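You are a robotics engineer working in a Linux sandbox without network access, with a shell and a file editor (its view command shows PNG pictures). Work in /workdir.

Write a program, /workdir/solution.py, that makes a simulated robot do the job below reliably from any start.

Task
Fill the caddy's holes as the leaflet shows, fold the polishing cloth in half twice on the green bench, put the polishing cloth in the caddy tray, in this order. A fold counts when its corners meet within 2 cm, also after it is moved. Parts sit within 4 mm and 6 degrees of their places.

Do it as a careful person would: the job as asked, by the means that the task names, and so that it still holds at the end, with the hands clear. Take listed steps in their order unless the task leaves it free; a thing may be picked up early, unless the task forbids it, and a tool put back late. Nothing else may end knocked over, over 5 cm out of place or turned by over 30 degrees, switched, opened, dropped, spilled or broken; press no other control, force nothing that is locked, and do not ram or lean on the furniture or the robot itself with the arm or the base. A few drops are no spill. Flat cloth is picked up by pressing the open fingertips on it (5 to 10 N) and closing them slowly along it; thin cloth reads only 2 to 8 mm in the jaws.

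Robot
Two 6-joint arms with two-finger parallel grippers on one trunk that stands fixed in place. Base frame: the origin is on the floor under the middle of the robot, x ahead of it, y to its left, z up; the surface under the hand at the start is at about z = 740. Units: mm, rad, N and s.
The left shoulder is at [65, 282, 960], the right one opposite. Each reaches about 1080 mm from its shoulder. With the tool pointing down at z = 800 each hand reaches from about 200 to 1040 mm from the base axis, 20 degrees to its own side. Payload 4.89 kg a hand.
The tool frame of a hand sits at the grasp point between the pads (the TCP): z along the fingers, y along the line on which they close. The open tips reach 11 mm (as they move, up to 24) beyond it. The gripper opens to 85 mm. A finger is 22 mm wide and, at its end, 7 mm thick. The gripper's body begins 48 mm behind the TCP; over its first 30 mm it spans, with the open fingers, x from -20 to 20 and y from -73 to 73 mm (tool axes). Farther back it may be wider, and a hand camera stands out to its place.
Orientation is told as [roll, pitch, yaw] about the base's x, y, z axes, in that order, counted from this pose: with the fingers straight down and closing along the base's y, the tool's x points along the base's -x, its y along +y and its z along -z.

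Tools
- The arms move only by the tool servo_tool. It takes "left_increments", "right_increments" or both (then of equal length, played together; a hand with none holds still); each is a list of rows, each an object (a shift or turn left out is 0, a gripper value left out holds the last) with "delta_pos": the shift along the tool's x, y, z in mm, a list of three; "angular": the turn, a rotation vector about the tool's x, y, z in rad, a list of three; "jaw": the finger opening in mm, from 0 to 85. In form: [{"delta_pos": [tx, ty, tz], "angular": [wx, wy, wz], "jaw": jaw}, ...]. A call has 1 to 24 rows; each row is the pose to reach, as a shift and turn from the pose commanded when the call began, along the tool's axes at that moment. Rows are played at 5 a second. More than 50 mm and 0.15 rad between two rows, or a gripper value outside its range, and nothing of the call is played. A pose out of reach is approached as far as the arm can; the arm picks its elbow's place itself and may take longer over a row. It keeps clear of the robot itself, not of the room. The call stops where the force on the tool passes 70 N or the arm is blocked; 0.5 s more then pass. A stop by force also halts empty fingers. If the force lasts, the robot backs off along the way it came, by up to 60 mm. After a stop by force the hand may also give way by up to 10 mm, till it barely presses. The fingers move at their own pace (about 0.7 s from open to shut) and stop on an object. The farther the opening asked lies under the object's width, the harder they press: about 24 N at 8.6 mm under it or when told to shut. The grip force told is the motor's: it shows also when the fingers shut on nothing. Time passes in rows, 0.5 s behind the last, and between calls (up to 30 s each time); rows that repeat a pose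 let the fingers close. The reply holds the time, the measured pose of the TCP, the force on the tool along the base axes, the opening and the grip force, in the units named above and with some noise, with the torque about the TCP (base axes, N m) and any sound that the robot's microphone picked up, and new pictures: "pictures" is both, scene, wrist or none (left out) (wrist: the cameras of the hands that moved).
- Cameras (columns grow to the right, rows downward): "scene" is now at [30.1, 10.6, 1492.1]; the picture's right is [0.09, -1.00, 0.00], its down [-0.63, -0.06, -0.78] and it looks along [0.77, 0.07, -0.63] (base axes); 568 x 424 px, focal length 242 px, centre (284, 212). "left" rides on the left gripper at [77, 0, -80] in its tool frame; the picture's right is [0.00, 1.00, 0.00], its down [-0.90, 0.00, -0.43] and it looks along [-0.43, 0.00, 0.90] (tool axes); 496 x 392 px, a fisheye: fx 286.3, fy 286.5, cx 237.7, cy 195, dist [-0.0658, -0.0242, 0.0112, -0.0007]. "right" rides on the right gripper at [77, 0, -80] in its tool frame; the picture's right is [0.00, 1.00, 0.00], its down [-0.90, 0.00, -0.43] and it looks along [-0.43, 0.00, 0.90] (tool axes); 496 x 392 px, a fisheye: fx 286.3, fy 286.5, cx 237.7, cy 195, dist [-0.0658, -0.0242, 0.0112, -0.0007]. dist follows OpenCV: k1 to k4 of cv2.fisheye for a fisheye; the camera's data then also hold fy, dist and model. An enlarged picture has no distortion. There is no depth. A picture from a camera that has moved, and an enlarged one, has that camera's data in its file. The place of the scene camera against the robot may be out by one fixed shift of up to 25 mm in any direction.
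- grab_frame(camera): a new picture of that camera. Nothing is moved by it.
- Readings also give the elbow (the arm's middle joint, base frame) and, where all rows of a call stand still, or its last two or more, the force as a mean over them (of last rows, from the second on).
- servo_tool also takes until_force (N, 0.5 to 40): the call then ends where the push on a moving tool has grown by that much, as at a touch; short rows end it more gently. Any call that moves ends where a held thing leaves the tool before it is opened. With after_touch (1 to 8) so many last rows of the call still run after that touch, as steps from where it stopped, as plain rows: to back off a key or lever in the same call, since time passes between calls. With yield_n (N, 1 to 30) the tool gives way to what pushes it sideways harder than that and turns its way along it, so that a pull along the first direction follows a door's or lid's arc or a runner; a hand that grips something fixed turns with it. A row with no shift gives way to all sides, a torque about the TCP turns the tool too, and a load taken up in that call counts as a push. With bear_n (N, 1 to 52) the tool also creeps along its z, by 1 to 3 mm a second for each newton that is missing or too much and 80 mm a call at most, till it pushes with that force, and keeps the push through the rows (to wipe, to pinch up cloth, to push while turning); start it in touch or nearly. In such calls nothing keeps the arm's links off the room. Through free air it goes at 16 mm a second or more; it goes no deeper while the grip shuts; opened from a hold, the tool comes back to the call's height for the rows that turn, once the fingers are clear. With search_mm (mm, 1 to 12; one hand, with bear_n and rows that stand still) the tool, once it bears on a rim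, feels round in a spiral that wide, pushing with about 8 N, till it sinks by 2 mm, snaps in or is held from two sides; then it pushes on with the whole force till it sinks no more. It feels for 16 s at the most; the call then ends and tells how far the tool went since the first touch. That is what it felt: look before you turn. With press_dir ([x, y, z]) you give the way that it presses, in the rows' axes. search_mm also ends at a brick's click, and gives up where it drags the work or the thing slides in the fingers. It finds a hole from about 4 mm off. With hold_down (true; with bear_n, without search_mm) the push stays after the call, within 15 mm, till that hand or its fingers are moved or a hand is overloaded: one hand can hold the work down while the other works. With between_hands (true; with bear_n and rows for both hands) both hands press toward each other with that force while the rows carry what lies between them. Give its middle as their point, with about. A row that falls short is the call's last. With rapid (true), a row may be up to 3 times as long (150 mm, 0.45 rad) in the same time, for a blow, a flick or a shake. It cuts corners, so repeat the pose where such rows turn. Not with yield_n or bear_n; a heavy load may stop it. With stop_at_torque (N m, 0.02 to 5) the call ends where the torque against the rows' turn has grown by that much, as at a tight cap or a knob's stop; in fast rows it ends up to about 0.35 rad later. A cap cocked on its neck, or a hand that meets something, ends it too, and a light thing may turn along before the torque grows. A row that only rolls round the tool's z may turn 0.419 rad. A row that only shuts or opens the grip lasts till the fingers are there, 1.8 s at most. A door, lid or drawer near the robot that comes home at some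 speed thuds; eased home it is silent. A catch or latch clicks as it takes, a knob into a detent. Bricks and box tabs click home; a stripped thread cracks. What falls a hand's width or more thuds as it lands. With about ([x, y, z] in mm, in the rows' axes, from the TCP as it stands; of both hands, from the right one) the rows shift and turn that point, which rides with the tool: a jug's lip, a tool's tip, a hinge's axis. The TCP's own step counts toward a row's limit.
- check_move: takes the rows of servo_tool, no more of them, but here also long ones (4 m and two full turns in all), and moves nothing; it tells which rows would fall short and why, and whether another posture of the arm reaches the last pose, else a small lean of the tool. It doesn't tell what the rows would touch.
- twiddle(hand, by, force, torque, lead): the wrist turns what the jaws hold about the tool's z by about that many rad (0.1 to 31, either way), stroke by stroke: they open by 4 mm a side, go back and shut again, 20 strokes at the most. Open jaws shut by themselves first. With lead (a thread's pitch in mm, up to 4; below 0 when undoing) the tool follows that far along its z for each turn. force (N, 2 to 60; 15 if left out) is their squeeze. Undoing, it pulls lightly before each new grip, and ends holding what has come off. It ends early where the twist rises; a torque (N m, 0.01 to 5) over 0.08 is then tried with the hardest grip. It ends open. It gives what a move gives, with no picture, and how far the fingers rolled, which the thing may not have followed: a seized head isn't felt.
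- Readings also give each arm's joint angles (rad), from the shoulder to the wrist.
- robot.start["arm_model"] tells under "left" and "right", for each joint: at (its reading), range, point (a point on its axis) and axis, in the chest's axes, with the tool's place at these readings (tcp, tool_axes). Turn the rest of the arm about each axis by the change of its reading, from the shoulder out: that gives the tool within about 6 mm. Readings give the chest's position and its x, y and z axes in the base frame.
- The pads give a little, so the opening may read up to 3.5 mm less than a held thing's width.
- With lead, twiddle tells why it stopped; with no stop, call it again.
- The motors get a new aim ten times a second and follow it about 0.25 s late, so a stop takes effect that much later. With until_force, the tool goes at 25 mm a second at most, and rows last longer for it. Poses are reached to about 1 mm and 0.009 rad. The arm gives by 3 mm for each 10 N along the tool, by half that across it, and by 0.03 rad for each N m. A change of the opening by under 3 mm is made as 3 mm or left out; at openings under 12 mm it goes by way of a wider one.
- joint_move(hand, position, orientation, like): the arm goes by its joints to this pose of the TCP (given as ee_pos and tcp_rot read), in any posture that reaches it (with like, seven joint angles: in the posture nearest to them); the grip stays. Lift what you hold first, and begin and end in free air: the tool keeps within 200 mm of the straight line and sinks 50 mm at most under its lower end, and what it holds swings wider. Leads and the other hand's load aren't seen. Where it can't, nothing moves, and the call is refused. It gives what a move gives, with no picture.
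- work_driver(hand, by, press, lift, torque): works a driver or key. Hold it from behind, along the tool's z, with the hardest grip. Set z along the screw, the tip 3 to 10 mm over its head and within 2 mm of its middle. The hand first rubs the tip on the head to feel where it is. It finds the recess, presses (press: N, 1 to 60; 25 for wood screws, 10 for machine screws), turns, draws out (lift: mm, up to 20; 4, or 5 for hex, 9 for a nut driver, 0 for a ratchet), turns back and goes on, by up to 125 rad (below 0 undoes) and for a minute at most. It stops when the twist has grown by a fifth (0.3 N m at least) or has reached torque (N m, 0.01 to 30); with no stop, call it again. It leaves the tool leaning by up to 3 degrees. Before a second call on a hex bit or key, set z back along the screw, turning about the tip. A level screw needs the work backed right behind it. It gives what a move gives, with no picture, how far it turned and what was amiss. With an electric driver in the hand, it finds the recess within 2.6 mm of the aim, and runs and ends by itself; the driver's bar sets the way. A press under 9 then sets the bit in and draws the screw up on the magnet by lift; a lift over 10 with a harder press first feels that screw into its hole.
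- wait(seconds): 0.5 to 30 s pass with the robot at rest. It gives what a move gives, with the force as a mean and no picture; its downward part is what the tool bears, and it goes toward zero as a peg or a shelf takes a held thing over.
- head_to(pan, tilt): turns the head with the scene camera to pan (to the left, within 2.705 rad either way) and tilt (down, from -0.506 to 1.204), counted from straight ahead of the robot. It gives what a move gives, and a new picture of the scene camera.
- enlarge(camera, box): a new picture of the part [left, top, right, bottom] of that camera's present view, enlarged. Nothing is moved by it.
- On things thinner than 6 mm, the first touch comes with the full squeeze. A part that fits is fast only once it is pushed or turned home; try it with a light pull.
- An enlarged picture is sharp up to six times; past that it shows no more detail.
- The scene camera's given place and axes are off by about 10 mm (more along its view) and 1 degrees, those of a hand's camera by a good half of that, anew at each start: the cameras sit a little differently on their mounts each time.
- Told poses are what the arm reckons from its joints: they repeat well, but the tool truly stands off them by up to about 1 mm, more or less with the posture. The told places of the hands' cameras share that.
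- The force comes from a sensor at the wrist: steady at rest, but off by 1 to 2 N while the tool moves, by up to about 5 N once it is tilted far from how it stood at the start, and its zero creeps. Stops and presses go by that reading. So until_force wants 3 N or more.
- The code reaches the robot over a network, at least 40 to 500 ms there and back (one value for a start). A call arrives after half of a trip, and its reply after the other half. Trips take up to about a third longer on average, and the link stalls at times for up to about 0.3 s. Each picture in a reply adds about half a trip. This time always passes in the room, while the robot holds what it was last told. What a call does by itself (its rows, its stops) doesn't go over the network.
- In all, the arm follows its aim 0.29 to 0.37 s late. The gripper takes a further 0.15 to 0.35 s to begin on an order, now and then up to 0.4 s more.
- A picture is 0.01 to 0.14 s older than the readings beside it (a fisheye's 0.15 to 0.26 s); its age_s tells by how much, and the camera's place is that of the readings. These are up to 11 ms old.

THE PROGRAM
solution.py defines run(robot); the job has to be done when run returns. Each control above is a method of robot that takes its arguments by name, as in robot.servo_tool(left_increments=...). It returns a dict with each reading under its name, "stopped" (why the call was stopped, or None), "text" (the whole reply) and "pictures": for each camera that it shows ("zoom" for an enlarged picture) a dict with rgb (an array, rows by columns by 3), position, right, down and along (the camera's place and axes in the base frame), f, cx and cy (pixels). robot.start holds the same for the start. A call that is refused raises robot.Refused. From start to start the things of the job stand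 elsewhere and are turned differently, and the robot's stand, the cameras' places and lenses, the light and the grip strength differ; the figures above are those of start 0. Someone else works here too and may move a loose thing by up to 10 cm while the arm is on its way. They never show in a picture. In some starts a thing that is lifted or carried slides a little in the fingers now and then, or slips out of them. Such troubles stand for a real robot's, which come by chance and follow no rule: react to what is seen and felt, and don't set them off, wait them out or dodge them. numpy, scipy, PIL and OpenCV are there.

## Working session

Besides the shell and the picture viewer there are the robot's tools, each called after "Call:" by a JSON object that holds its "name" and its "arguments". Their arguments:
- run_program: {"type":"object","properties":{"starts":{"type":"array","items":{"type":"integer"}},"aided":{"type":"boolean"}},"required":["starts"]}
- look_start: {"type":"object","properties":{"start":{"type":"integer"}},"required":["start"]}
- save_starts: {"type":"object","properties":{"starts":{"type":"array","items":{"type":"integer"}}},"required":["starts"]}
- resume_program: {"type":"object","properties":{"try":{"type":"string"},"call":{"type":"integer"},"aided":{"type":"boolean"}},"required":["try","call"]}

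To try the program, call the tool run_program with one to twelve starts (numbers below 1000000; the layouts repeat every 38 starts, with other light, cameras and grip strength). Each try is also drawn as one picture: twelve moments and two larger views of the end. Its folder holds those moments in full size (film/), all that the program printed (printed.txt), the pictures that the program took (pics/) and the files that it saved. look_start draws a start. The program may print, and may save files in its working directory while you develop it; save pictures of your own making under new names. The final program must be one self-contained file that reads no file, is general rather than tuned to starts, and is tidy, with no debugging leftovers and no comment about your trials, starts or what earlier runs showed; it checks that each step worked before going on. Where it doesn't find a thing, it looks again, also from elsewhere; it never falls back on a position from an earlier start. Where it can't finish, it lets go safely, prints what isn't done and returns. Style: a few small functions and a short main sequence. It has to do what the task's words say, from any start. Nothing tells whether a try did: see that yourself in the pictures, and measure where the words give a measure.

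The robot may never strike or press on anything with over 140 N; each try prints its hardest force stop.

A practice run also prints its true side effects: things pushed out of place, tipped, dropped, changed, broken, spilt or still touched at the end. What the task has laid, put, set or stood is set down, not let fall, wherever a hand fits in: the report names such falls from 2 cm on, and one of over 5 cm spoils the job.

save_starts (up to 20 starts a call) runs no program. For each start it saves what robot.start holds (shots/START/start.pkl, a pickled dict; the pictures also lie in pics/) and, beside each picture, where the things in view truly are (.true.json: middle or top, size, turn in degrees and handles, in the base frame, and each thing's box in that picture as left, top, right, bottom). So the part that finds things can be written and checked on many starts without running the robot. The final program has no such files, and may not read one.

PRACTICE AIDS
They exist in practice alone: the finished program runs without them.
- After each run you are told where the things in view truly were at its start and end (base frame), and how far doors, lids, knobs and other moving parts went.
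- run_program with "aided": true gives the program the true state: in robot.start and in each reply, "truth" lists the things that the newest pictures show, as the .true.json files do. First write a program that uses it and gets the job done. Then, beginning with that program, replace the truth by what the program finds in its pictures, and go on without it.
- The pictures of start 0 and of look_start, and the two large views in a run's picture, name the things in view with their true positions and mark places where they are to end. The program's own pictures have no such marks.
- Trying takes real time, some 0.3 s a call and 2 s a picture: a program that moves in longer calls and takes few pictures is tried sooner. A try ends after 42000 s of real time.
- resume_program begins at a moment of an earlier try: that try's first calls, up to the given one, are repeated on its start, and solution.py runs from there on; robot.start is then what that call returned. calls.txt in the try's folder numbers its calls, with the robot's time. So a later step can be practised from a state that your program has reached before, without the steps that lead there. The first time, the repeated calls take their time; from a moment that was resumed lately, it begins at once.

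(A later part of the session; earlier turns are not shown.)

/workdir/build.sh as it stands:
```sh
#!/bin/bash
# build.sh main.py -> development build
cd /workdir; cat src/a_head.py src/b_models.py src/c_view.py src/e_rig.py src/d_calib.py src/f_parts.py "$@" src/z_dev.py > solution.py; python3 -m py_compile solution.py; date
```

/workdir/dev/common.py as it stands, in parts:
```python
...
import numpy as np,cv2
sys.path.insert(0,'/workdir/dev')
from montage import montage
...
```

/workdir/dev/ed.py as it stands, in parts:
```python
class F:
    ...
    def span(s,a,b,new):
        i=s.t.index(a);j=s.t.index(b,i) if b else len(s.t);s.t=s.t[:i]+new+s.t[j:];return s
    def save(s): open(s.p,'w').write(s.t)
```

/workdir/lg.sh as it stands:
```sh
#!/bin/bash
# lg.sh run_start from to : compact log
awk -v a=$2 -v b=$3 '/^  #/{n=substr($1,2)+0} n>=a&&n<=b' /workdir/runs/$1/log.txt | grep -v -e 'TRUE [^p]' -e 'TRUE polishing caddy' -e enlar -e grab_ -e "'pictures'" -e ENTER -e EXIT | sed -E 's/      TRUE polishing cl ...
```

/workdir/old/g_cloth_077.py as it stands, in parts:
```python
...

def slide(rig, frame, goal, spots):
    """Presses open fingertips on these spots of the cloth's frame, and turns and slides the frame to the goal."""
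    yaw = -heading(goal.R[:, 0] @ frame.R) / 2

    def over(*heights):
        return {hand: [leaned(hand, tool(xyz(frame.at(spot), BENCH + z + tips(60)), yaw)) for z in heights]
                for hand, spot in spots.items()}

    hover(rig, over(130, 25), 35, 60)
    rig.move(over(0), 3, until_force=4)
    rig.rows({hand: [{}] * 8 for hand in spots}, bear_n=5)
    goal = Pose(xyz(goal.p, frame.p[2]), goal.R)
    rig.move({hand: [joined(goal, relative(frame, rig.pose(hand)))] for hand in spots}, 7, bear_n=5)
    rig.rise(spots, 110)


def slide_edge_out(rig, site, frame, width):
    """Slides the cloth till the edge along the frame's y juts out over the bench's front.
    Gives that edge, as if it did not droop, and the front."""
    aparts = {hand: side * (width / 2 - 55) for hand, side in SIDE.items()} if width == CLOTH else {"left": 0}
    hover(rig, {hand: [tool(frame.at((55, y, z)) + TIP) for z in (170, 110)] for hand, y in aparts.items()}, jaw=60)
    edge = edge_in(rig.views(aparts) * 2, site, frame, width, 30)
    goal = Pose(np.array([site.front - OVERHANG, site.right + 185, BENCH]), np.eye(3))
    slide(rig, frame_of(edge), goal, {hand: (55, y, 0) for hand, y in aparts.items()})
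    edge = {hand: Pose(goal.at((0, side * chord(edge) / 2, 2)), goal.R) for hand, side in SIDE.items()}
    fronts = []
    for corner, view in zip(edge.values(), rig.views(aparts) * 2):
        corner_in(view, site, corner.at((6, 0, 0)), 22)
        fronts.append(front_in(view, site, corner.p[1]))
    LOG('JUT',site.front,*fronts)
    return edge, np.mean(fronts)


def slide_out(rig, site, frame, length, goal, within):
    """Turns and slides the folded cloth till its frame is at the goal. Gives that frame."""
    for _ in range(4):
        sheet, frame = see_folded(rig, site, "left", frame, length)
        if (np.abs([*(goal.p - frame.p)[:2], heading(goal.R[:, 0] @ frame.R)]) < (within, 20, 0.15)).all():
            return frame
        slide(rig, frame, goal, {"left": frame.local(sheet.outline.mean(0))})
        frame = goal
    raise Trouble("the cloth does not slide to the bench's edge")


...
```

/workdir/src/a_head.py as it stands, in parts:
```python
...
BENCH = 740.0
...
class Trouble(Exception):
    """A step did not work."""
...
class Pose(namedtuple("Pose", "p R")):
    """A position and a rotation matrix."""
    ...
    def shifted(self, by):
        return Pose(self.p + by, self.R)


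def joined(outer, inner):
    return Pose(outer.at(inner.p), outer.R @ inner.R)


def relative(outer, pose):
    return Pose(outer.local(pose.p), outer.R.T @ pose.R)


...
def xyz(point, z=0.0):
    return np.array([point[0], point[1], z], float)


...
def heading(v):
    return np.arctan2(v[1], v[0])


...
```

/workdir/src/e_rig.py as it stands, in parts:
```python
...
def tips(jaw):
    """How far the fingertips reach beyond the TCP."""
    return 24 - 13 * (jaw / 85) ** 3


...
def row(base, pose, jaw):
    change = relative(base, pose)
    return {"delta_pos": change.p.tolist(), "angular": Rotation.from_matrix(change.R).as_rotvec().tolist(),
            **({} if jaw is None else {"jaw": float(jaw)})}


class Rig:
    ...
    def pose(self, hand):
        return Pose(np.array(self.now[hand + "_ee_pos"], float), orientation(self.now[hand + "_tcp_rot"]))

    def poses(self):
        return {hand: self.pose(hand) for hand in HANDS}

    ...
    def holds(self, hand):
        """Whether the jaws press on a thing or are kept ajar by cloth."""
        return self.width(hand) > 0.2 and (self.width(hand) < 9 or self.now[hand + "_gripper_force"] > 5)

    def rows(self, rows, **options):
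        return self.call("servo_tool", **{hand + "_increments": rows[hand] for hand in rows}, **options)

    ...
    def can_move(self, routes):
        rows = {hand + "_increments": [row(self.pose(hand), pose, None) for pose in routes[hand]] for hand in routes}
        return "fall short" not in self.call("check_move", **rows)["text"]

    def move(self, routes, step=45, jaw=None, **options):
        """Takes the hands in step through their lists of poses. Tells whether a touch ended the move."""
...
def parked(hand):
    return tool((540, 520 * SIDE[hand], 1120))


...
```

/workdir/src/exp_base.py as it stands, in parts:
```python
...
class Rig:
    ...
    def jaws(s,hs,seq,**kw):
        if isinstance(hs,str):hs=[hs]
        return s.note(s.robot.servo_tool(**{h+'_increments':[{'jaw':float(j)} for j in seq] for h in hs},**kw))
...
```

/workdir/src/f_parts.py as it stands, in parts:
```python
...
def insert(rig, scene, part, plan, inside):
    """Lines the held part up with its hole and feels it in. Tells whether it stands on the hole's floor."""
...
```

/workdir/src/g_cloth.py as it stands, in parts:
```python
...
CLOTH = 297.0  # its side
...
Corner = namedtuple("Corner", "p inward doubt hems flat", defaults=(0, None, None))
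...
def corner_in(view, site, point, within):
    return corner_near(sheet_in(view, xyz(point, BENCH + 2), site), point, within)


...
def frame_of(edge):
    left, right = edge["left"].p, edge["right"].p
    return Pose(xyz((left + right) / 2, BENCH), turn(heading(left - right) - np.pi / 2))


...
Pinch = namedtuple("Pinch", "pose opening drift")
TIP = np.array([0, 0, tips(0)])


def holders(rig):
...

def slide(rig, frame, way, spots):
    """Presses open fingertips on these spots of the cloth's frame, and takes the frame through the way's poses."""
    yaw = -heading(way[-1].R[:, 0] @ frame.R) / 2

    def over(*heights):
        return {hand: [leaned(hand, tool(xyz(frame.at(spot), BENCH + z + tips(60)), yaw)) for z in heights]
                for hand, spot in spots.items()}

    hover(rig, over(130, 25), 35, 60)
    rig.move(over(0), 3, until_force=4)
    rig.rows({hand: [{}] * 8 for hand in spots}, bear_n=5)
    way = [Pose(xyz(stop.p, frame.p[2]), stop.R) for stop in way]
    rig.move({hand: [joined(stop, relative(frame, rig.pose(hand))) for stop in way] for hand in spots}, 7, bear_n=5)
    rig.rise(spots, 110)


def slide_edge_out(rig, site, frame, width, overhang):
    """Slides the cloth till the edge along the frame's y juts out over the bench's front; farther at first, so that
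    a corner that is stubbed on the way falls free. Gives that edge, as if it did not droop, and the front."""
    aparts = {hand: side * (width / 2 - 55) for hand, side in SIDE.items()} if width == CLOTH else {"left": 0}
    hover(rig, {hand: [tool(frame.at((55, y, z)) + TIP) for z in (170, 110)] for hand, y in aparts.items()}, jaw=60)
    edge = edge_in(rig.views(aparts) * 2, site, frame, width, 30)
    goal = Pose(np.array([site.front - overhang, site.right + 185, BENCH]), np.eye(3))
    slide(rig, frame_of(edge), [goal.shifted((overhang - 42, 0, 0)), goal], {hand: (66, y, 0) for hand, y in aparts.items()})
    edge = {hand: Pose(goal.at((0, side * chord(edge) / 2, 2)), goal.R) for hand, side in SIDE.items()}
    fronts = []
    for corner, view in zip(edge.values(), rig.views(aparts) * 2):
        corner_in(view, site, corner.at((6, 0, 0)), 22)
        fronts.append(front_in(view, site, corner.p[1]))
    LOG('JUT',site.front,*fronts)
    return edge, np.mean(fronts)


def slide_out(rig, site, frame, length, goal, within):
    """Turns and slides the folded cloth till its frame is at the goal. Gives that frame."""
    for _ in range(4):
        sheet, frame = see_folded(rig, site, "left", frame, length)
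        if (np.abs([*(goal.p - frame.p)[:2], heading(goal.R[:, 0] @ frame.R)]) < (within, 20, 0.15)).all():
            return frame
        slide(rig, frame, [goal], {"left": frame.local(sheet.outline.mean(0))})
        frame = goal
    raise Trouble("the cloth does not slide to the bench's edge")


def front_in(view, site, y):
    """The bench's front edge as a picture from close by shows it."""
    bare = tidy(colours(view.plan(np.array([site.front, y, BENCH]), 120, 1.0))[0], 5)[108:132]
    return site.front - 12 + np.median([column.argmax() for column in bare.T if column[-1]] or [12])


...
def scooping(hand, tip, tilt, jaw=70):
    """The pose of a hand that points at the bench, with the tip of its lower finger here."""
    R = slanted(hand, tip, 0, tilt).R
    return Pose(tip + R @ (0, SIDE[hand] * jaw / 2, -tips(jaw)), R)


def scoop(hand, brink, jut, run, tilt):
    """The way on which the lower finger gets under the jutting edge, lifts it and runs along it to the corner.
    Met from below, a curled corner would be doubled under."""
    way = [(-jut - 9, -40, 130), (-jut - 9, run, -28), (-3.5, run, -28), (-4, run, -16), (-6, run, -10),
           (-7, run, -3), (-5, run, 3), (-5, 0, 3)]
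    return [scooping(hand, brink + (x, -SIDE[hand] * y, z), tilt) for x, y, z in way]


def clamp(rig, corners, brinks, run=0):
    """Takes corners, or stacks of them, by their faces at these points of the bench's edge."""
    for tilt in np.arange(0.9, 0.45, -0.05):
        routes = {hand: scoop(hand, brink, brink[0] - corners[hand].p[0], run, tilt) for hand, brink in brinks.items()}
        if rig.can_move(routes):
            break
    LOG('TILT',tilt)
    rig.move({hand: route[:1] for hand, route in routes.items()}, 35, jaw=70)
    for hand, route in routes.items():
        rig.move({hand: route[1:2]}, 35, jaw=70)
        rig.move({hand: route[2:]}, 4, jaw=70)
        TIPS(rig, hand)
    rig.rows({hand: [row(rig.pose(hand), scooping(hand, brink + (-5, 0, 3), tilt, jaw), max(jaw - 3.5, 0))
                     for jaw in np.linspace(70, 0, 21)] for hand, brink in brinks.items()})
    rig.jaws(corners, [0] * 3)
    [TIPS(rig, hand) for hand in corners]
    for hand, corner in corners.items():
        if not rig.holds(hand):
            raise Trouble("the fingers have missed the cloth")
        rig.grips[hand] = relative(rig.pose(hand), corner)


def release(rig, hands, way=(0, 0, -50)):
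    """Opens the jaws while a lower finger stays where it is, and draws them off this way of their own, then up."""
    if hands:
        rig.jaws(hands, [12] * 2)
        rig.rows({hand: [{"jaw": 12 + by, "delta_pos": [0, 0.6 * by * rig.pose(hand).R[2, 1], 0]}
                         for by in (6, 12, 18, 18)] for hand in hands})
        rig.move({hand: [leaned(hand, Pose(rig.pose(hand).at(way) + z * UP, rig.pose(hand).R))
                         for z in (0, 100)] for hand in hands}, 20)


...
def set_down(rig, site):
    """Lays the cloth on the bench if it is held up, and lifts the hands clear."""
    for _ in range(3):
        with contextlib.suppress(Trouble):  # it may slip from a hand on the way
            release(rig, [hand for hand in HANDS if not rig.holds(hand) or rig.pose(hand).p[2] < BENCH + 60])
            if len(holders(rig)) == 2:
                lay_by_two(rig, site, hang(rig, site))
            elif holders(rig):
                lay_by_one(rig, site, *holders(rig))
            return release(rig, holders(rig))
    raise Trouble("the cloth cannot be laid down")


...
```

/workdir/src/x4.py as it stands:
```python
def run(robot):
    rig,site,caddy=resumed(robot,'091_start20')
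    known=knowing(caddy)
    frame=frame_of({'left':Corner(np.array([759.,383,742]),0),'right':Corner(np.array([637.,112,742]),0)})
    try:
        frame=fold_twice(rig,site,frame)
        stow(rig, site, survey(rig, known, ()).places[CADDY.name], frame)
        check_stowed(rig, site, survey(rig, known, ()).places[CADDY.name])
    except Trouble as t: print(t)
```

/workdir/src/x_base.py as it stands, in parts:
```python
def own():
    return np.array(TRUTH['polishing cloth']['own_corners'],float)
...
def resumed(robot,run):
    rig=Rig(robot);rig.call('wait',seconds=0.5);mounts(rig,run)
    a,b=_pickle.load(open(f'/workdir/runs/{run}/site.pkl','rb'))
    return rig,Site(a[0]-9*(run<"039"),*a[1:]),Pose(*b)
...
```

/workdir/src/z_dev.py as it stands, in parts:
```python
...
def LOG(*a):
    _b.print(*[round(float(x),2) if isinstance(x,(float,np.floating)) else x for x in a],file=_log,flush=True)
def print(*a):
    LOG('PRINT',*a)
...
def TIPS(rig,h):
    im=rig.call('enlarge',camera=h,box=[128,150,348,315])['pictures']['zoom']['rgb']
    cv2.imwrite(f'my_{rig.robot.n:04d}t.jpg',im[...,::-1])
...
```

```bash
cd /workdir && cat > src/x6.py <<'E'
def run(robot):
    rig,site,caddy=resumed(robot,'091_start20')
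    hand='right';brink=np.array([578.5,74,740])
    for tilt,way in ((0.9,((-3.5,60,-28),(-3.5,60,-20),(-6,60,-14),(-16,60,-8),(-20,60,-2),(-5,60,-6),(-5,60,3),(-5,0,3))),
                     (1.4,((-3.5,60,-28),(-4,60,-16),(-6,60,-10),(-7,60,-3),(-5,60,3),(-5,0,3))),
                     (1.4,((-3.5,60,-28),(-3.5,60,-17),(-16,60,-8),(-20,60,2),(-5,60,-2),(-5,60,3),(-5,0,3)))):
        at=lambda x,y,z,j=70:scooping(hand,brink+(x,y,z),tilt,j)
        rig.move({hand:[at(-35,-40,130),at(-35,60,-28)]},35,jaw=70)
        rig.move({hand:[at(*way[0])]},8,jaw=70);TIPS(rig,hand);a=own()[1]
        rig.move({hand:[at(*w) for w in way[1:-1]]},4,jaw=70);TIPS(rig,hand);b=own()[1]
        rig.move({hand:[at(*way[-1])]},4,jaw=70);TIPS(rig,hand)
        _b.print(tilt,a,b,own()[1])
        rig.move({hand:[at(-35,0,-8)]},6,jaw=70)
E
./build.sh src/g_cloth.py src/x_base.py src/x6.py; sed -n 1,14p runs/092_start20/calls.txt | cut -c1-100; tail -n +338 runs/092_start20/calls.txt | head -8 | cut -c1-100
```

```text
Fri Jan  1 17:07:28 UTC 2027
1 1.8 s servo_tool
2 2.8 s servo_tool
3 6.1 s servo_tool
4 7.1 s servo_tool
5 10.9 s servo_tool
6 12.0 s servo_tool
7 15.7 s servo_tool
8 16.8 s servo_tool
9 20.6 s servo_tool
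10 21.6 s servo_tool
11 28.1 s servo_tool
12 29.1 s servo_tool
13 52.5 s servo_tool
14 53.6 s servo_tool
338 917.1 s servo_tool
339 922.8 s servo_tool
340 925.7 s servo_tool
341 927.3 s servo_tool
342 928.4 s servo_tool
343 929.1 s check_move
344 934.1 s servo_tool
345 936.2 s servo_tool
```

```bash
cd /workdir && python3 - <<'E'
s=open('src/x6.py').read()
s=s.replace("    hand='right';","""    frame=frame_of({'left':Corner(np.array([759.,383,742]),0),'right':Corner(np.array([637.,112,742]),0)})
    slide_edge_out(rig,site,frame,CLOTH,13);rig.move({'left':[parked('left')]})
    hand='right';""")
open('src/x6.py','w').write(s)
E
./build.sh src/g_cloth.py src/x_base.py src/x6.py
```

```text
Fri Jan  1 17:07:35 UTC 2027
```

Call:
{"name": "resume_program", "arguments": {"try": "091_start20", "call": 332, "aided": true}}

```text
start 20: the program ran to its end; ended at 982 s after 35 calls; force stops 0; side effects: none; picture: runs/094_start20/film.png
truly, at the start (base frame, mm): polishing caddy middle [799.0, -206.0, 754.0], turned 52.0 degrees; shellac bottle middle [908.0, 217.0, 798.0], turned -162.0 degrees; oil dropper middle [1005.0, 275.0, 791.0], turned 15.0 degrees; beeswax jar middle [920.0, 126.0, 767.0], turned -31.0 degrees; cork block middle [813.0, 424.0, 762.0], turned 0.0 degrees; polishing cloth middle [670.0, 174.0, 755.0], its own corners [[632.0, 269.0, 741.0], [715.0, 208.0, 742.0], [642.0, 58.0, 741.0], [657.0, 91.0, 755.0]], 22% lying open; green bench top [928.0, -20.0, 740.0], turned -90.0 degrees; caddy tray top [830.0, -230.0, 746.0], turned 52.0 degrees
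truly, at the end (base frame, mm): polishing caddy middle [798.0, -205.0, 754.0], turned 52.0 degrees; shellac bottle middle [664.0, -202.0, 804.0], turned 153.0 degrees; oil dropper middle [694.0, -163.0, 797.0], turned -116.0 degrees; beeswax jar middle [727.0, -120.0, 773.0], turned -4.0 degrees; cork block middle [763.0, -72.0, 768.0], turned 52.0 degrees; polishing cloth middle [689.0, 213.0, 743.0], its own corners [[559.0, 356.0, 749.0], [575.0, 64.0, 725.0], [843.0, 94.0, 743.0], [717.0, 323.0, 742.0]], 79% lying open; green bench top [928.0, -20.0, 740.0], turned -90.0 degrees; caddy tray top [829.0, -229.0, 746.0], turned 52.0 degrees
0.9 [576.  66. 726.] [574.  70. 740.] [571.  65. 753.]
1.4 [576.  65. 726.] [570.  69. 735.] [560.  64. 748.]
1.4 [576.  64. 725.] [571.  67. 738.] [559.  63. 747.]
real 186
```

```bash
cd /workdir && python3 - <<'E'
import sys;sys.path.insert(0,'/workdir/dev');from ed import F
F('g_cloth.py').rep('''def slide(rig, frame, way, spots):
    """Presses open fingertips on these spots of the cloth's frame, and takes the frame through the way's poses."""
    yaw = -heading(way[-1].R[:, 0] @ frame.R) / 2
''','''def slide(rig, frame, goal, spots):
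    """Presses open fingertips on these spots of the cloth's frame, and turns and slides the frame to the goal."""
    yaw = -heading(goal.R[:, 0] @ frame.R) / 2
''').rep('''    way = [Pose(xyz(stop.p, frame.p[2]), stop.R) for stop in way]
    rig.move({hand: [joined(stop, relative(frame, rig.pose(hand))) for stop in way] for hand in spots}, 7, bear_n=5)
''','''    goal = Pose(xyz(goal.p, frame.p[2]), goal.R)
    rig.move({hand: [joined(goal, relative(frame, rig.pose(hand)))] for hand in spots}, 7, bear_n=5)
''').rep('''    """Slides the cloth till the edge along the frame's y juts out over the bench's front; farther at first, so that
    a corner that is stubbed on the way falls free. Gives that edge, as if it did not droop, and the front."""''','''    """Slides the cloth till the edge along the frame's y juts out over the bench's front.
    Gives that edge, as if it did not droop, and the front."""''').rep("slide(rig, frame_of(edge), [goal.shifted((overhang - 42, 0, 0)), goal], {hand: (66, y, 0)","slide(rig, frame_of(edge), goal, {hand: (55, y, 0)").rep("slide(rig, frame, [goal], {\"left\"","slide(rig, frame, goal, {\"left\"").rep('''        corner_in(view, site, corner.at((6, 0, 0)), 22)
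        fronts.append(front_in(view, site, corner.p[1]))
''','''        fronts.append(front_in(view, site, corner.p[1]))
        if corner_in(view, site, corner.at((6, 0, 0)), 22).p[0] > fronts[-1] - 3.5:
            raise Trouble("a corner of the cloth has been stubbed")
''').rep('''    Met from below, a curled corner would be doubled under."""''','''    The flatter the finger, the less it tends to double a curled corner under."""''').span('def clamp(','def release','''def clamp(rig, corners, brinks, run=0):
    """Takes corners, or stacks of them, by their faces at these points of the bench's edge."""
    for tilt in np.arange(1.3, 0.45, -0.1):
        tilts = {"left": tilt, "right": min(tilt + 0.6, 1.4)}  # the left arm is the more cramped
        routes = {hand: scoop(hand, brink, brink[0] - corners[hand].p[0], run, tilts[hand])
                  for hand, brink in brinks.items()}
        if rig.can_move(routes):
            break
    LOG('TILT',tilt)
    rig.move({hand: route[:1] for hand, route in routes.items()}, 35, jaw=70)
    for hand, route in routes.items():
        rig.move({hand: route[1:2]}, 35, jaw=70)
        rig.move({hand: route[2:]}, 4, jaw=70)
        TIPS(rig, hand)
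    rig.rows({hand: [row(rig.pose(hand), scooping(hand, brink + BITE, tilts[hand], jaw), max(jaw - 3.5, 0))
                     for jaw in np.linspace(70, 0, 21)] for hand, brink in brinks.items()})
    rig.jaws(corners, [0] * 3)
    [TIPS(rig, hand) for hand in corners]
    for hand, corner in corners.items():
        if not rig.holds(hand):
            raise Trouble("the fingers have missed the cloth")
        rig.grips[hand] = relative(scooping(hand, brinks[hand] + BITE, 0.9, 0), corner)  # as it is to be laid down


''').rep("TIP = np.array([0, 0, tips(0)])\n","TIP = np.array([0, 0, tips(0)])\nBITE = np.array([-5, 0, 3])  # from the bench's edge to the fingertips that clamp what juts out\n").rep("or rig.pose(hand).p[2] < BENCH + 60])","or rig.pose(hand).p[2] < BENCH + 60],\n                    (0, 0, -17))").save()
E
./lg.sh 091_start71 166 192 | grep -v -e CLOSE | cut -c1-140
```

```text
  #166 L20 [602 235 1091] [  0  -7 -90] w1.7 R20 [603 -4.6 1091] [ 0 -7 90] w1.2 
   T 602,235,1069 | 604,4,1072 | 599,27,792 | 631,117,875
  #167 L6 [603 245 1090] [  0  -7 -90] F[0.2 1.3 0.4] w1.7 R6 [603 -14 1091] [ 0 -7 90] F[0.4 0.4 0.1] w1.2 {'until_force': 3}
   T 604,246,1068 | 604,-6,1071 | 616,30,792 | 626,121,880
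SPAN 254 False
   T 604,246,1068 | 604,-6,1071 | 616,30,792 | 621,122,880
  #169 L24 [864 235 815] [  0  -7 -90] w1.7 R24 [863 -26 816] [-1 -7 90] w1.2 
   T 864,236,793 | 863,-18,797 | 612,20,741 | 726,103,741
  #170 L2 [903 235 774] [  0  -6 -90] w1.7 R2 [903 -26 775] [-2 -7 90] w1.2 
   T 904,236,752 | 904,-18,755 | 635,16,741 | 737,104,741
  #171 L2 [903 235 774] [  0  -6 -90] w11 
   T 899,242,755 | 903,-18,756 | 635,16,741 | 737,104,741
  #172 L4 [903 235 774] [  0  -6 -90] w29 
   T 895,236,766 | 903,-18,756 | 635,16,741 | 737,104,741
  #173 L9 [904 241 924] [  0  -6 -90] w29 
   T 895,236,766 | 904,-18,756 | 636,16,741 | 737,104,741
  #174 L12 [753 145 1172] [  0   3 -11] w29 
   T 895,236,766 | 903,-18,756 | 636,16,741 | 737,104,741
SHEET 0.59 (916,-20) d10 (907,242) d23 (637,17) d11 (700,193) d52
  #176 L9 [675 40 848] a31 w29 
   T 895,236,766 | 904,-18,756 | 636,15,741 | 737,104,741
  #178 L4 [640 17 797] a32 w43 
   T 895,236,766 | 903,-18,756 | 636,15,741 | 737,104,741
  #179 L7 [640 17 768] a32 F[0.7 1.1 0.1] w43 {'until_force': 6}
   T 895,236,766 | 904,-18,756 | 636,15,741 | 737,104,741
  #180 L18 [640 17 763] a32 F[-1.1 0.5 8.2] w1.2 {'bear_n': 7}
   T 895,236,766 | 903,-18,756 | 641,17,741 | 737,104,741
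  #181 L2 [640 17 765] a32 w1.2 
   T 895,236,766 | 903,-18,756 | 641,17,743 | 737,104,741
  #182 L20 [602 249 1090] [  0  -7 -90] w0.9 R20 [604 -19 1090] [ 0 -7 90] w1.2 
   T 653,59,829 | 604,-10,1071 | 603,245,1067 | 618,217,790
   T 657,52,830 | 604,-10,1071 | 603,245,1068 | 619,218,791
  #184 L24 [862 239 814] [  0  -7 -90] w0.9 R24 [862 -29 815] [-1 -7 90] w1.2 
   T 638,47,741 | 863,-20,795 | 863,236,791 | 598,206,741
  #185 L2 [902 240 774] [  0  -7 -90] w0.9 R2 [902 -28 776] [-2 -7 90] w1.2 
   T 658,41,741 | 903,-20,756 | 903,236,752 | 624,205,741
  #186 R2 [902 -28 776] [-2 -7 90] w11 
   T 658,41,741 | 915,-6,767 | 903,236,752 | 624,205,741
  #187 R4 [903 -28 776] [-2 -7 90] w30 
  #188 R9 [900 -36 926] [-7 -8 91] w30 
   T 658,41,741 | 915,-6,767 | 903,236,751 | 624,205,741
  #189 R9 [678 99 1162] [ 0 -9 30] w30 
   T 658,41,741 | 915,-6,767 | 903,236,752 | 624,205,741
SHEET 0.78 (936,-3) d3 (920,232) d0 (650,-14) d23 (625,206) d22
  #191 R8 [679 20 848] a48 w30 
   T 658,41,741 | 915,-6,767 | 903,236,751 | 624,205,741
```

```bash
cd /workdir; ls; cat build.sh; wc -l src/*.py; ls tries 2>/dev/null | tail -5
```

```text
__pycache__
build.sh
dev
last.sh
lg.sh
old
pics
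runs
shots
solution.py
src
start0
view
zl.sh
zs.sh
#!/bin/bash
# build.sh main.py -> development build
cd /workdir; cat src/a_head.py src/b_models.py src/c_view.py src/e_rig.py src/d_calib.py src/f_parts.py "$@" src/z_dev.py > solution.py; python3 -m py_compile solution.py; date
   71 src/a_head.py
   59 src/b_models.py
  142 src/c_view.py
   66 src/d_calib.py
   20 src/e1.py
   22 src/e2.py
  184 src/e_rig.py
   70 src/exp_base.py
  320 src/f_parts.py
  624 src/g_cloth.py
   12 src/x1.py
   20 src/x10.py
   10 src/x11.py
    9 src/x2.py
    8 src/x3.py
    9 src/x4.py
   13 src/x5.py
   15 src/x6.py
    6 src/x7.py
   18 src/x8.py
   12 src/x9.py
   35 src/x_base.py
   22 src/y_main.py
   98 src/z_dev.py
 1865 total
```

```bash
cd /workdir; sed -n 1,330p src/g_cloth.py
```

```text
# ---------------------------------------------------------------- seeing the cloth

CLOTH = 297.0  # its side
ATTEMPTS = 3
HEM = 20  # an edge is held this far from its corner
SPLAY = 0.12  # of two hands side by side, to keep their wrists apart

# hems: where the left hand and the right would hold the corner's edges, with x into the cloth;
# flat: if the corner is dog-eared, the corner as it would lie without that
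Corner = namedtuple("Corner", "p inward doubt hems flat", defaults=(0, None, None))
Sheet = namedtuple("Sheet", "outline corners cover")  # cover: the share of the whole cloth's area
Site = namedtuple("Site", "front right points")  # the free part of the bench, and the caddy


def largest(mask):
    """The largest connected part of a mask."""
    count, labels, stats, _ = cv2.connectedComponentsWithStats(mask)
    if count < 2:
        raise Trouble("there is nothing to be seen")
    return labels == 1 + stats[1:, cv2.CC_STAT_AREA].argmax()


def margins(points):
    """How far work on the cloth keeps from these points of the caddy and its parts."""
    return np.where(points[:, 2] > BENCH + 70, 110, 50)


def find_site(scene):
    """The bench's front edge, and how near to the caddy a hand may work."""
    top = largest(tidy(scene.bare | scene.cloth, 7))
    front = np.median([MAP_POINTS[column.argmax(), 0, 0] for column in top.T if column.sum() > 60])
    points = obstacles(scene._replace(cloth=0 * scene.cloth))
    return Site(front - 4, max((points[:, 1] + margins(points)).max(), -90), points)


def corner_at(outline, i, doubt):
    def around(*steps):
        return outline.take(np.add(i, steps), 0, mode="wrap")

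    hems = {}
    for hand, side in SIDE.items():
        before, spot, after = around(side * HEM - 16, side * HEM, side * HEM + 16)
        hems[hand] = Pose(spot, turn(heading(after - before) + np.pi / 2))
    a, b, c, d = around(-80, -35, 35, 80)
    u, v, flat = unit(b - a), unit(c - d), None
    if doubt >= 40 and np.cross(u, v)[2] < -0.93:
        meeting = b + u * np.cross(c - b, v)[2] / np.cross(u, v)[2] - 2 * (u + v)
        flat = Corner(meeting, -unit(u + v)) if norm(meeting - outline[i]) < 24 else None
    return Corner(outline[i], unit(np.cross(UP, (around(20, 35) - around(-20, -35)).sum(0))), doubt, hems, flat)


def corners_of(outline):
    """The pointed places of an outline. The less one is like a flat corner of the cloth, the more doubt."""
    def angle(span):
        a, b = (np.roll(outline, k, 0) - outline for k in (span, -span))
        return np.degrees(np.arctan2(np.cross(b, a)[:, 2], (a * b).sum(1))) % 360

    near, middle, far = angle(10), angle(25), angle(45)
    corners = []
    for i in np.argsort(near + middle):
        if middle[i] < 145 and all(norm(outline[i] - other.p) > 30 for other in corners):
            doubt = (max(near[i] - 104, 0) + max(middle[i] - 98, 0) + 0.5 * max(far[i] - 96, 0)
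                     + 0.3 * max(85 - middle[i], 0))
            corners.append(corner_at(outline, i, doubt))
    return corners


def sheet_in(view, centre, site):
    """The cloth as this picture shows it over the bench around centre."""
    cells = 330
    on_green = (centre[0] + np.arange(-cells, cells + 1)[:, None] > site.front + 5) & (centre[2] < BENCH + FLOOR)
    yellow = colours(view.plan(centre, cells, 1.0), np.where(on_green, 0.2, 0.4))[1]
    contours = cv2.findContours(tidy(yellow, 3), cv2.RETR_EXTERNAL, cv2.CHAIN_APPROX_NONE)[0]
    contour = max(contours, key=cv2.contourArea, default=None)
    if contour is None or cv2.contourArea(contour) < 2000:
        raise Trouble("the cloth is not to be seen")
    points = gaussian_filter1d(contour[:, 0, ::-1] - float(cells), 1.5, axis=0, mode="wrap")
    arc = np.r_[0, np.cumsum(norm(np.diff(points, axis=0), axis=1))]
    outline = centre + np.stack([np.interp(np.arange(arc[-1]), arc, c) for c in (*points.T, 0 * arc)], 1)
    return Sheet(outline, corners_of(outline), cv2.contourArea(contour) / CLOTH ** 2)


def lookout(hand, target):
    """A pose from which the hand's camera sees all round the target, as squarely as the arm allows."""
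    yaw = arm_plane(hand, tool(target))[0]
    for tilt in np.arange(0, 0.9, 0.05):
        pose = tool(target, yaw, 0.2 - tilt)
        pose = Pose(pose.at((26, 0, -430)), pose.R)
        if reaches(hand, pose):
            break
    return pose


def see_cloth(rig, site, hand, centre, ground=BENCH):
    """Looks down on the cloth, and again from elsewhere unless it lies around centre."""
    for _ in range(3):
        centre = xyz(centre, ground + 2)
        rig.move({**aside(rig), hand: [lookout(hand, centre)]})
        sheet = sheet_in(rig.view(hand), centre, site)
        SHEET(rig, sheet)
        before, centre = centre, (sheet.outline.min(0) + sheet.outline.max(0)) / 2
        if norm(centre - before) < 100:
            break
    return sheet


def corner_near(sheet, point, within):
    near = [corner for corner in sheet.corners if norm((corner.p - point)[:2]) < within]
    CLOSE(point, near)
    if not near:
        raise Trouble("a corner of the cloth is not where it should be")
    return min(near, key=lambda corner: corner.doubt + norm(corner.p - point))


def corner_in(view, site, point, within):
    return corner_near(sheet_in(view, xyz(point, BENCH + 2), site), point, within)


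def see_folded(rig, site, hand, frame, length):
    """Checks that the cloth lies as a neat oblong, half of its side along the frame's x and this share of it
    along y. Gives the sheet, and the frame at the oblong's corner."""
    sheet = see_cloth(rig, site, hand, frame.at((CLOTH / 4, length * CLOTH / 2, 0)), frame.p[2])
    angle = np.radians(cv2.minAreaRect(sheet.outline[:, :2].astype(np.float32))[2])
    R = frame.R @ turn(wrap(4 * (angle - heading(frame.R[:, 0]))) / 4)
    sides = np.ptp(sheet.outline @ R, axis=0)[:2] / CLOTH
    LOG('OBLONG',*sides,sheet.cover,sheet.cover/sides.prod(),*(sides*CLOTH))
    if np.abs(sides - (0.5, length) - 0.012).max() > 0.028 or sheet.cover < 0.92 * sides.prod():
        raise Trouble("the cloth does not lie neatly folded")
    return sheet, Pose(xyz(R @ (sheet.outline @ R).min(0), frame.p[2]), R)


def flattened(edge):
    return {hand: corner.flat or corner for hand, corner in edge.items()}


def chord(edge):
    return norm(edge["left"].p - edge["right"].p)


def is_neat(edge, width, within, doubt):
    """Whether an edge lies at its full width, between two flat corners."""
    LOG('NEAT',chord(edge),*[c.doubt for c in edge.values()])
    return abs(chord(edge) - width) < within and max(corner.doubt for corner in edge.values()) < doubt


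def edge_in(views, site, frame, width, within):
    """The two corners, by hand, of the flat edge that lies along the frame's y."""
    edge = flattened({hand: corner_in(view, site, frame.at((0, SIDE[hand] * width / 2, 0)), within)
                      for hand, view in zip(HANDS, views)})
    LOG('FREE',*[frame.local(c.p) for c in edge.values()])
    if not is_neat(edge, width, 22, 60):
        raise Trouble("the cloth's edge does not lie flat")
    return edge


def frame_of(edge):
    left, right = edge["left"].p, edge["right"].p
    return Pose(xyz((left + right) / 2, BENCH), turn(heading(left - right) - np.pi / 2))


def corner_of(frame):
    return Corner(frame.p, unit(frame.R @ (1, 1, 0)))


# ---------------------------------------------------------------- taking hold of the cloth

# drift: how far the hand moves along its y for each mm by which the jaws close
Pinch = namedtuple("Pinch", "pose opening drift")
TIP = np.array([0, 0, tips(0)])
BITE = np.array([-5, 0, 3])  # from the bench's edge to the fingertips that clamp what juts out


def holders(rig):
    return [hand for hand in HANDS if rig.holds(hand)]


def aside(rig):
    """Routes that take the empty hands out of the way."""
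    return {hand: [parked(hand)] for hand in HANDS if hand not in holders(rig)}


def behind(corner, inset, height=3):
    """The pose of a hand over a corner's bisector, closing across it."""
    return tool(xyz(corner.p + inset * corner.inward, BENCH + height) + TIP, heading(corner.inward))


def tip_pinch(hand, corner, deeper=0):
    """Takes just the tip, and so a single corner even from a heap."""
    return Pinch(behind(corner, 4 + deeper), 44, 0)


def hem_pinch(hand, corner, deeper=0):
    """Rucks up the edge beside a corner against the inner finger, which stands still.
    Held so, the cloth hangs flat and can be turned over."""
    hem = corner.hems[hand]
    yaw = heading(hem.R[:, 0]) - SIDE[hand] * np.pi / 2
    return Pinch(tool(hem.at((21 + deeper, 0, 1)) + TIP, yaw), 30, SIDE[hand] / 2)


def can_pinch(site, hand, pinch):
    return (reaches(hand, pinch.pose.shifted(20 * UP)) and pinch.pose.p[0] > site.front + 24
            and clearance(hand, pinch.pose, pinch.opening, site.points) > 4)


def hover(rig, routes, step=45, jaw=None):
    """Takes hands through two poses each, while any other empty hand gets out of the way."""
    rig.move({**{hand: route * 2 for hand, route in aside(rig).items()}, **routes}, step, jaw)


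def close_look(rig, hand, corner):
    """A picture from right over a corner."""
    hover(rig, {hand: [leaned(hand, behind(corner, 45, height)) for height in (170, 85)]})
    return rig.view(hand)


def pinched(rig, hand, pinch):
    """Presses the open fingertips on the cloth and closes them slowly. Tells whether they hold it."""
    pose, opening, drift = pinch
    rig.move({hand: [leaned(hand, pose.shifted(30 * UP))]}, 20, jaw=opening)
    rig.move({hand: [pose]}, 5, until_force=6)
    for _ in range(5):
        width = rig.width(hand)
        closing = [{"jaw": float(jaw), "delta_pos": [0, drift * (width - jaw), 0]}
                   for jaw in [*np.arange(width - 4, 2, -4), 0, 0, 0, 0]]
        if not rig.rows({hand: [{}] * 4 + closing}, bear_n=7)["stopped"]:
            break
    rig.rows({hand: [{"delta_pos": [0, 0, -5]}] * 2})
    if not rig.holds(hand):
        rig.jaws([hand], [30, 30])
    return rig.holds(hand)


def pinch_up(rig, site, hand, corner, style):
    """Pinches a corner; deeper, if that misses. Gives the corner as it showed from close by."""
    for deeper in (0, 6, 12):
        with contextlib.suppress(Trouble):  # a corner that stands up may not show as one from here
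            corner = corner_in(close_look(rig, hand, corner), site, corner.p, 30)
        if pinched(rig, hand, style(hand, corner, deeper)):
            return corner
    raise Trouble("the fingers have missed the cloth")


def slide(rig, frame, goal, spots):
    """Presses open fingertips on these spots of the cloth's frame, and turns and slides the frame to the goal."""
    yaw = -heading(goal.R[:, 0] @ frame.R) / 2

    def over(*heights):
        return {hand: [leaned(hand, tool(xyz(frame.at(spot), BENCH + z + tips(60)), yaw)) for z in heights]
                for hand, spot in spots.items()}

    hover(rig, over(130, 25), 35, 60)
    rig.move(over(0), 3, until_force=4)
    rig.rows({hand: [{}] * 8 for hand in spots}, bear_n=5)
    goal = Pose(xyz(goal.p, frame.p[2]), goal.R)
    rig.move({hand: [joined(goal, relative(frame, rig.pose(hand)))] for hand in spots}, 7, bear_n=5)
    rig.rise(spots, 110)


def slide_edge_out(rig, site, frame, width, overhang):
    """Slides the cloth till the edge along the frame's y juts out over the bench's front.
    Gives that edge, as if it did not droop, and the front."""
    aparts = {hand: side * (width / 2 - 55) for hand, side in SIDE.items()} if width == CLOTH else {"left": 0}
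    hover(rig, {hand: [tool(frame.at((55, y, z)) + TIP) for z in (170, 110)] for hand, y in aparts.items()}, jaw=60)
    edge = edge_in(rig.views(aparts) * 2, site, frame, width, 30)
    goal = Pose(np.array([site.front - overhang, site.right + 185, BENCH]), np.eye(3))
    slide(rig, frame_of(edge), goal, {hand: (55, y, 0) for hand, y in aparts.items()})
    edge = {hand: Pose(goal.at((0, side * chord(edge) / 2, 2)), goal.R) for hand, side in SIDE.items()}
    fronts = []
    for corner, view in zip(edge.values(), rig.views(aparts) * 2):
        fronts.append(front_in(view, site, corner.p[1]))
        if corner_in(view, site, corner.at((6, 0, 0)), 22).p[0] > fronts[-1] - 3.5:
            raise Trouble("a corner of the cloth has been stubbed")
    LOG('JUT',site.front,*fronts)
    return edge, np.mean(fronts)


def slide_out(rig, site, frame, length, goal, within):
    """Turns and slides the folded cloth till its frame is at the goal. Gives that frame."""
    for _ in range(4):
        sheet, frame = see_folded(rig, site, "left", frame, length)
        if (np.abs([*(goal.p - frame.p)[:2], heading(goal.R[:, 0] @ frame.R)]) < (within, 20, 0.15)).all():
            return frame
        slide(rig, frame, goal, {"left": frame.local(sheet.outline.mean(0))})
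        frame = goal
    raise Trouble("the cloth does not slide to the bench's edge")


def front_in(view, site, y):
    """The bench's front edge as a picture from close by shows it."""
    bare = tidy(colours(view.plan(np.array([site.front, y, BENCH]), 120, 1.0))[0], 5)[108:132]
    return site.front - 12 + np.median([column.argmax() for column in bare.T if column[-1]] or [12])


def slanted(hand, tip, angle, tilt):
    """A hand's pose with the fingers closing along the heading angle, and tilted to point that way."""
    R = turn(angle) @ turn(-tilt, (0, 1, 0)) @ tool(UP, -SIDE[hand] * np.pi / 2, -SPLAY).R
    return Pose(tip - R @ TIP, R)


def scooping(hand, tip, tilt, jaw=70):
    """The pose of a hand that points at the bench, with the tip of its lower finger here."""
    R = slanted(hand, tip, 0, tilt).R
    return Pose(tip + R @ (0, SIDE[hand] * jaw / 2, -tips(jaw)), R)


def scoop(hand, brink, jut, run, tilt):
    """The way on which the lower finger gets under the jutting edge, lifts it and runs along it to the corner.
    The flatter the finger, the less it tends to double a curled corner under."""
    way = [(-jut - 9, -40, 130), (-jut - 9, run, -28), (-3.5, run, -28), (-4, run, -16), (-6, run, -10),
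           (-7, run, -3), (-5, run, 3), (-5, 0, 3)]
    return [scooping(hand, brink + (x, -SIDE[hand] * y, z), tilt) for x, y, z in way]


def clamp(rig, corners, brinks, run=0):
    """Takes corners, or stacks of them, by their faces at these points of the bench's edge."""
    for tilt in np.arange(1.3, 0.45, -0.1):
        tilts = {"left": tilt, "right": min(tilt + 0.6, 1.4)}  # the left arm is the more cramped
        routes = {hand: scoop(hand, brink, brink[0] - corners[hand].p[0], run, tilts[hand])
                  for hand, brink in brinks.items()}
        if rig.can_move(routes):
            break
    LOG('TILT',tilt)
    rig.move({hand: route[:1] for hand, route in routes.items()}, 35, jaw=70)
    for hand, route in routes.items():
        rig.move({hand: route[1:2]}, 35, jaw=70)
        rig.move({hand: route[2:]}, 4, jaw=70)
        TIPS(rig, hand)
    rig.rows({hand: [row(rig.pose(hand), scooping(hand, brink + BITE, tilts[hand], jaw), max(jaw - 3.5, 0))
                     for jaw in np.linspace(70, 0, 21)] for hand, brink in brinks.items()})
    rig.jaws(corners, [0] * 3)
```

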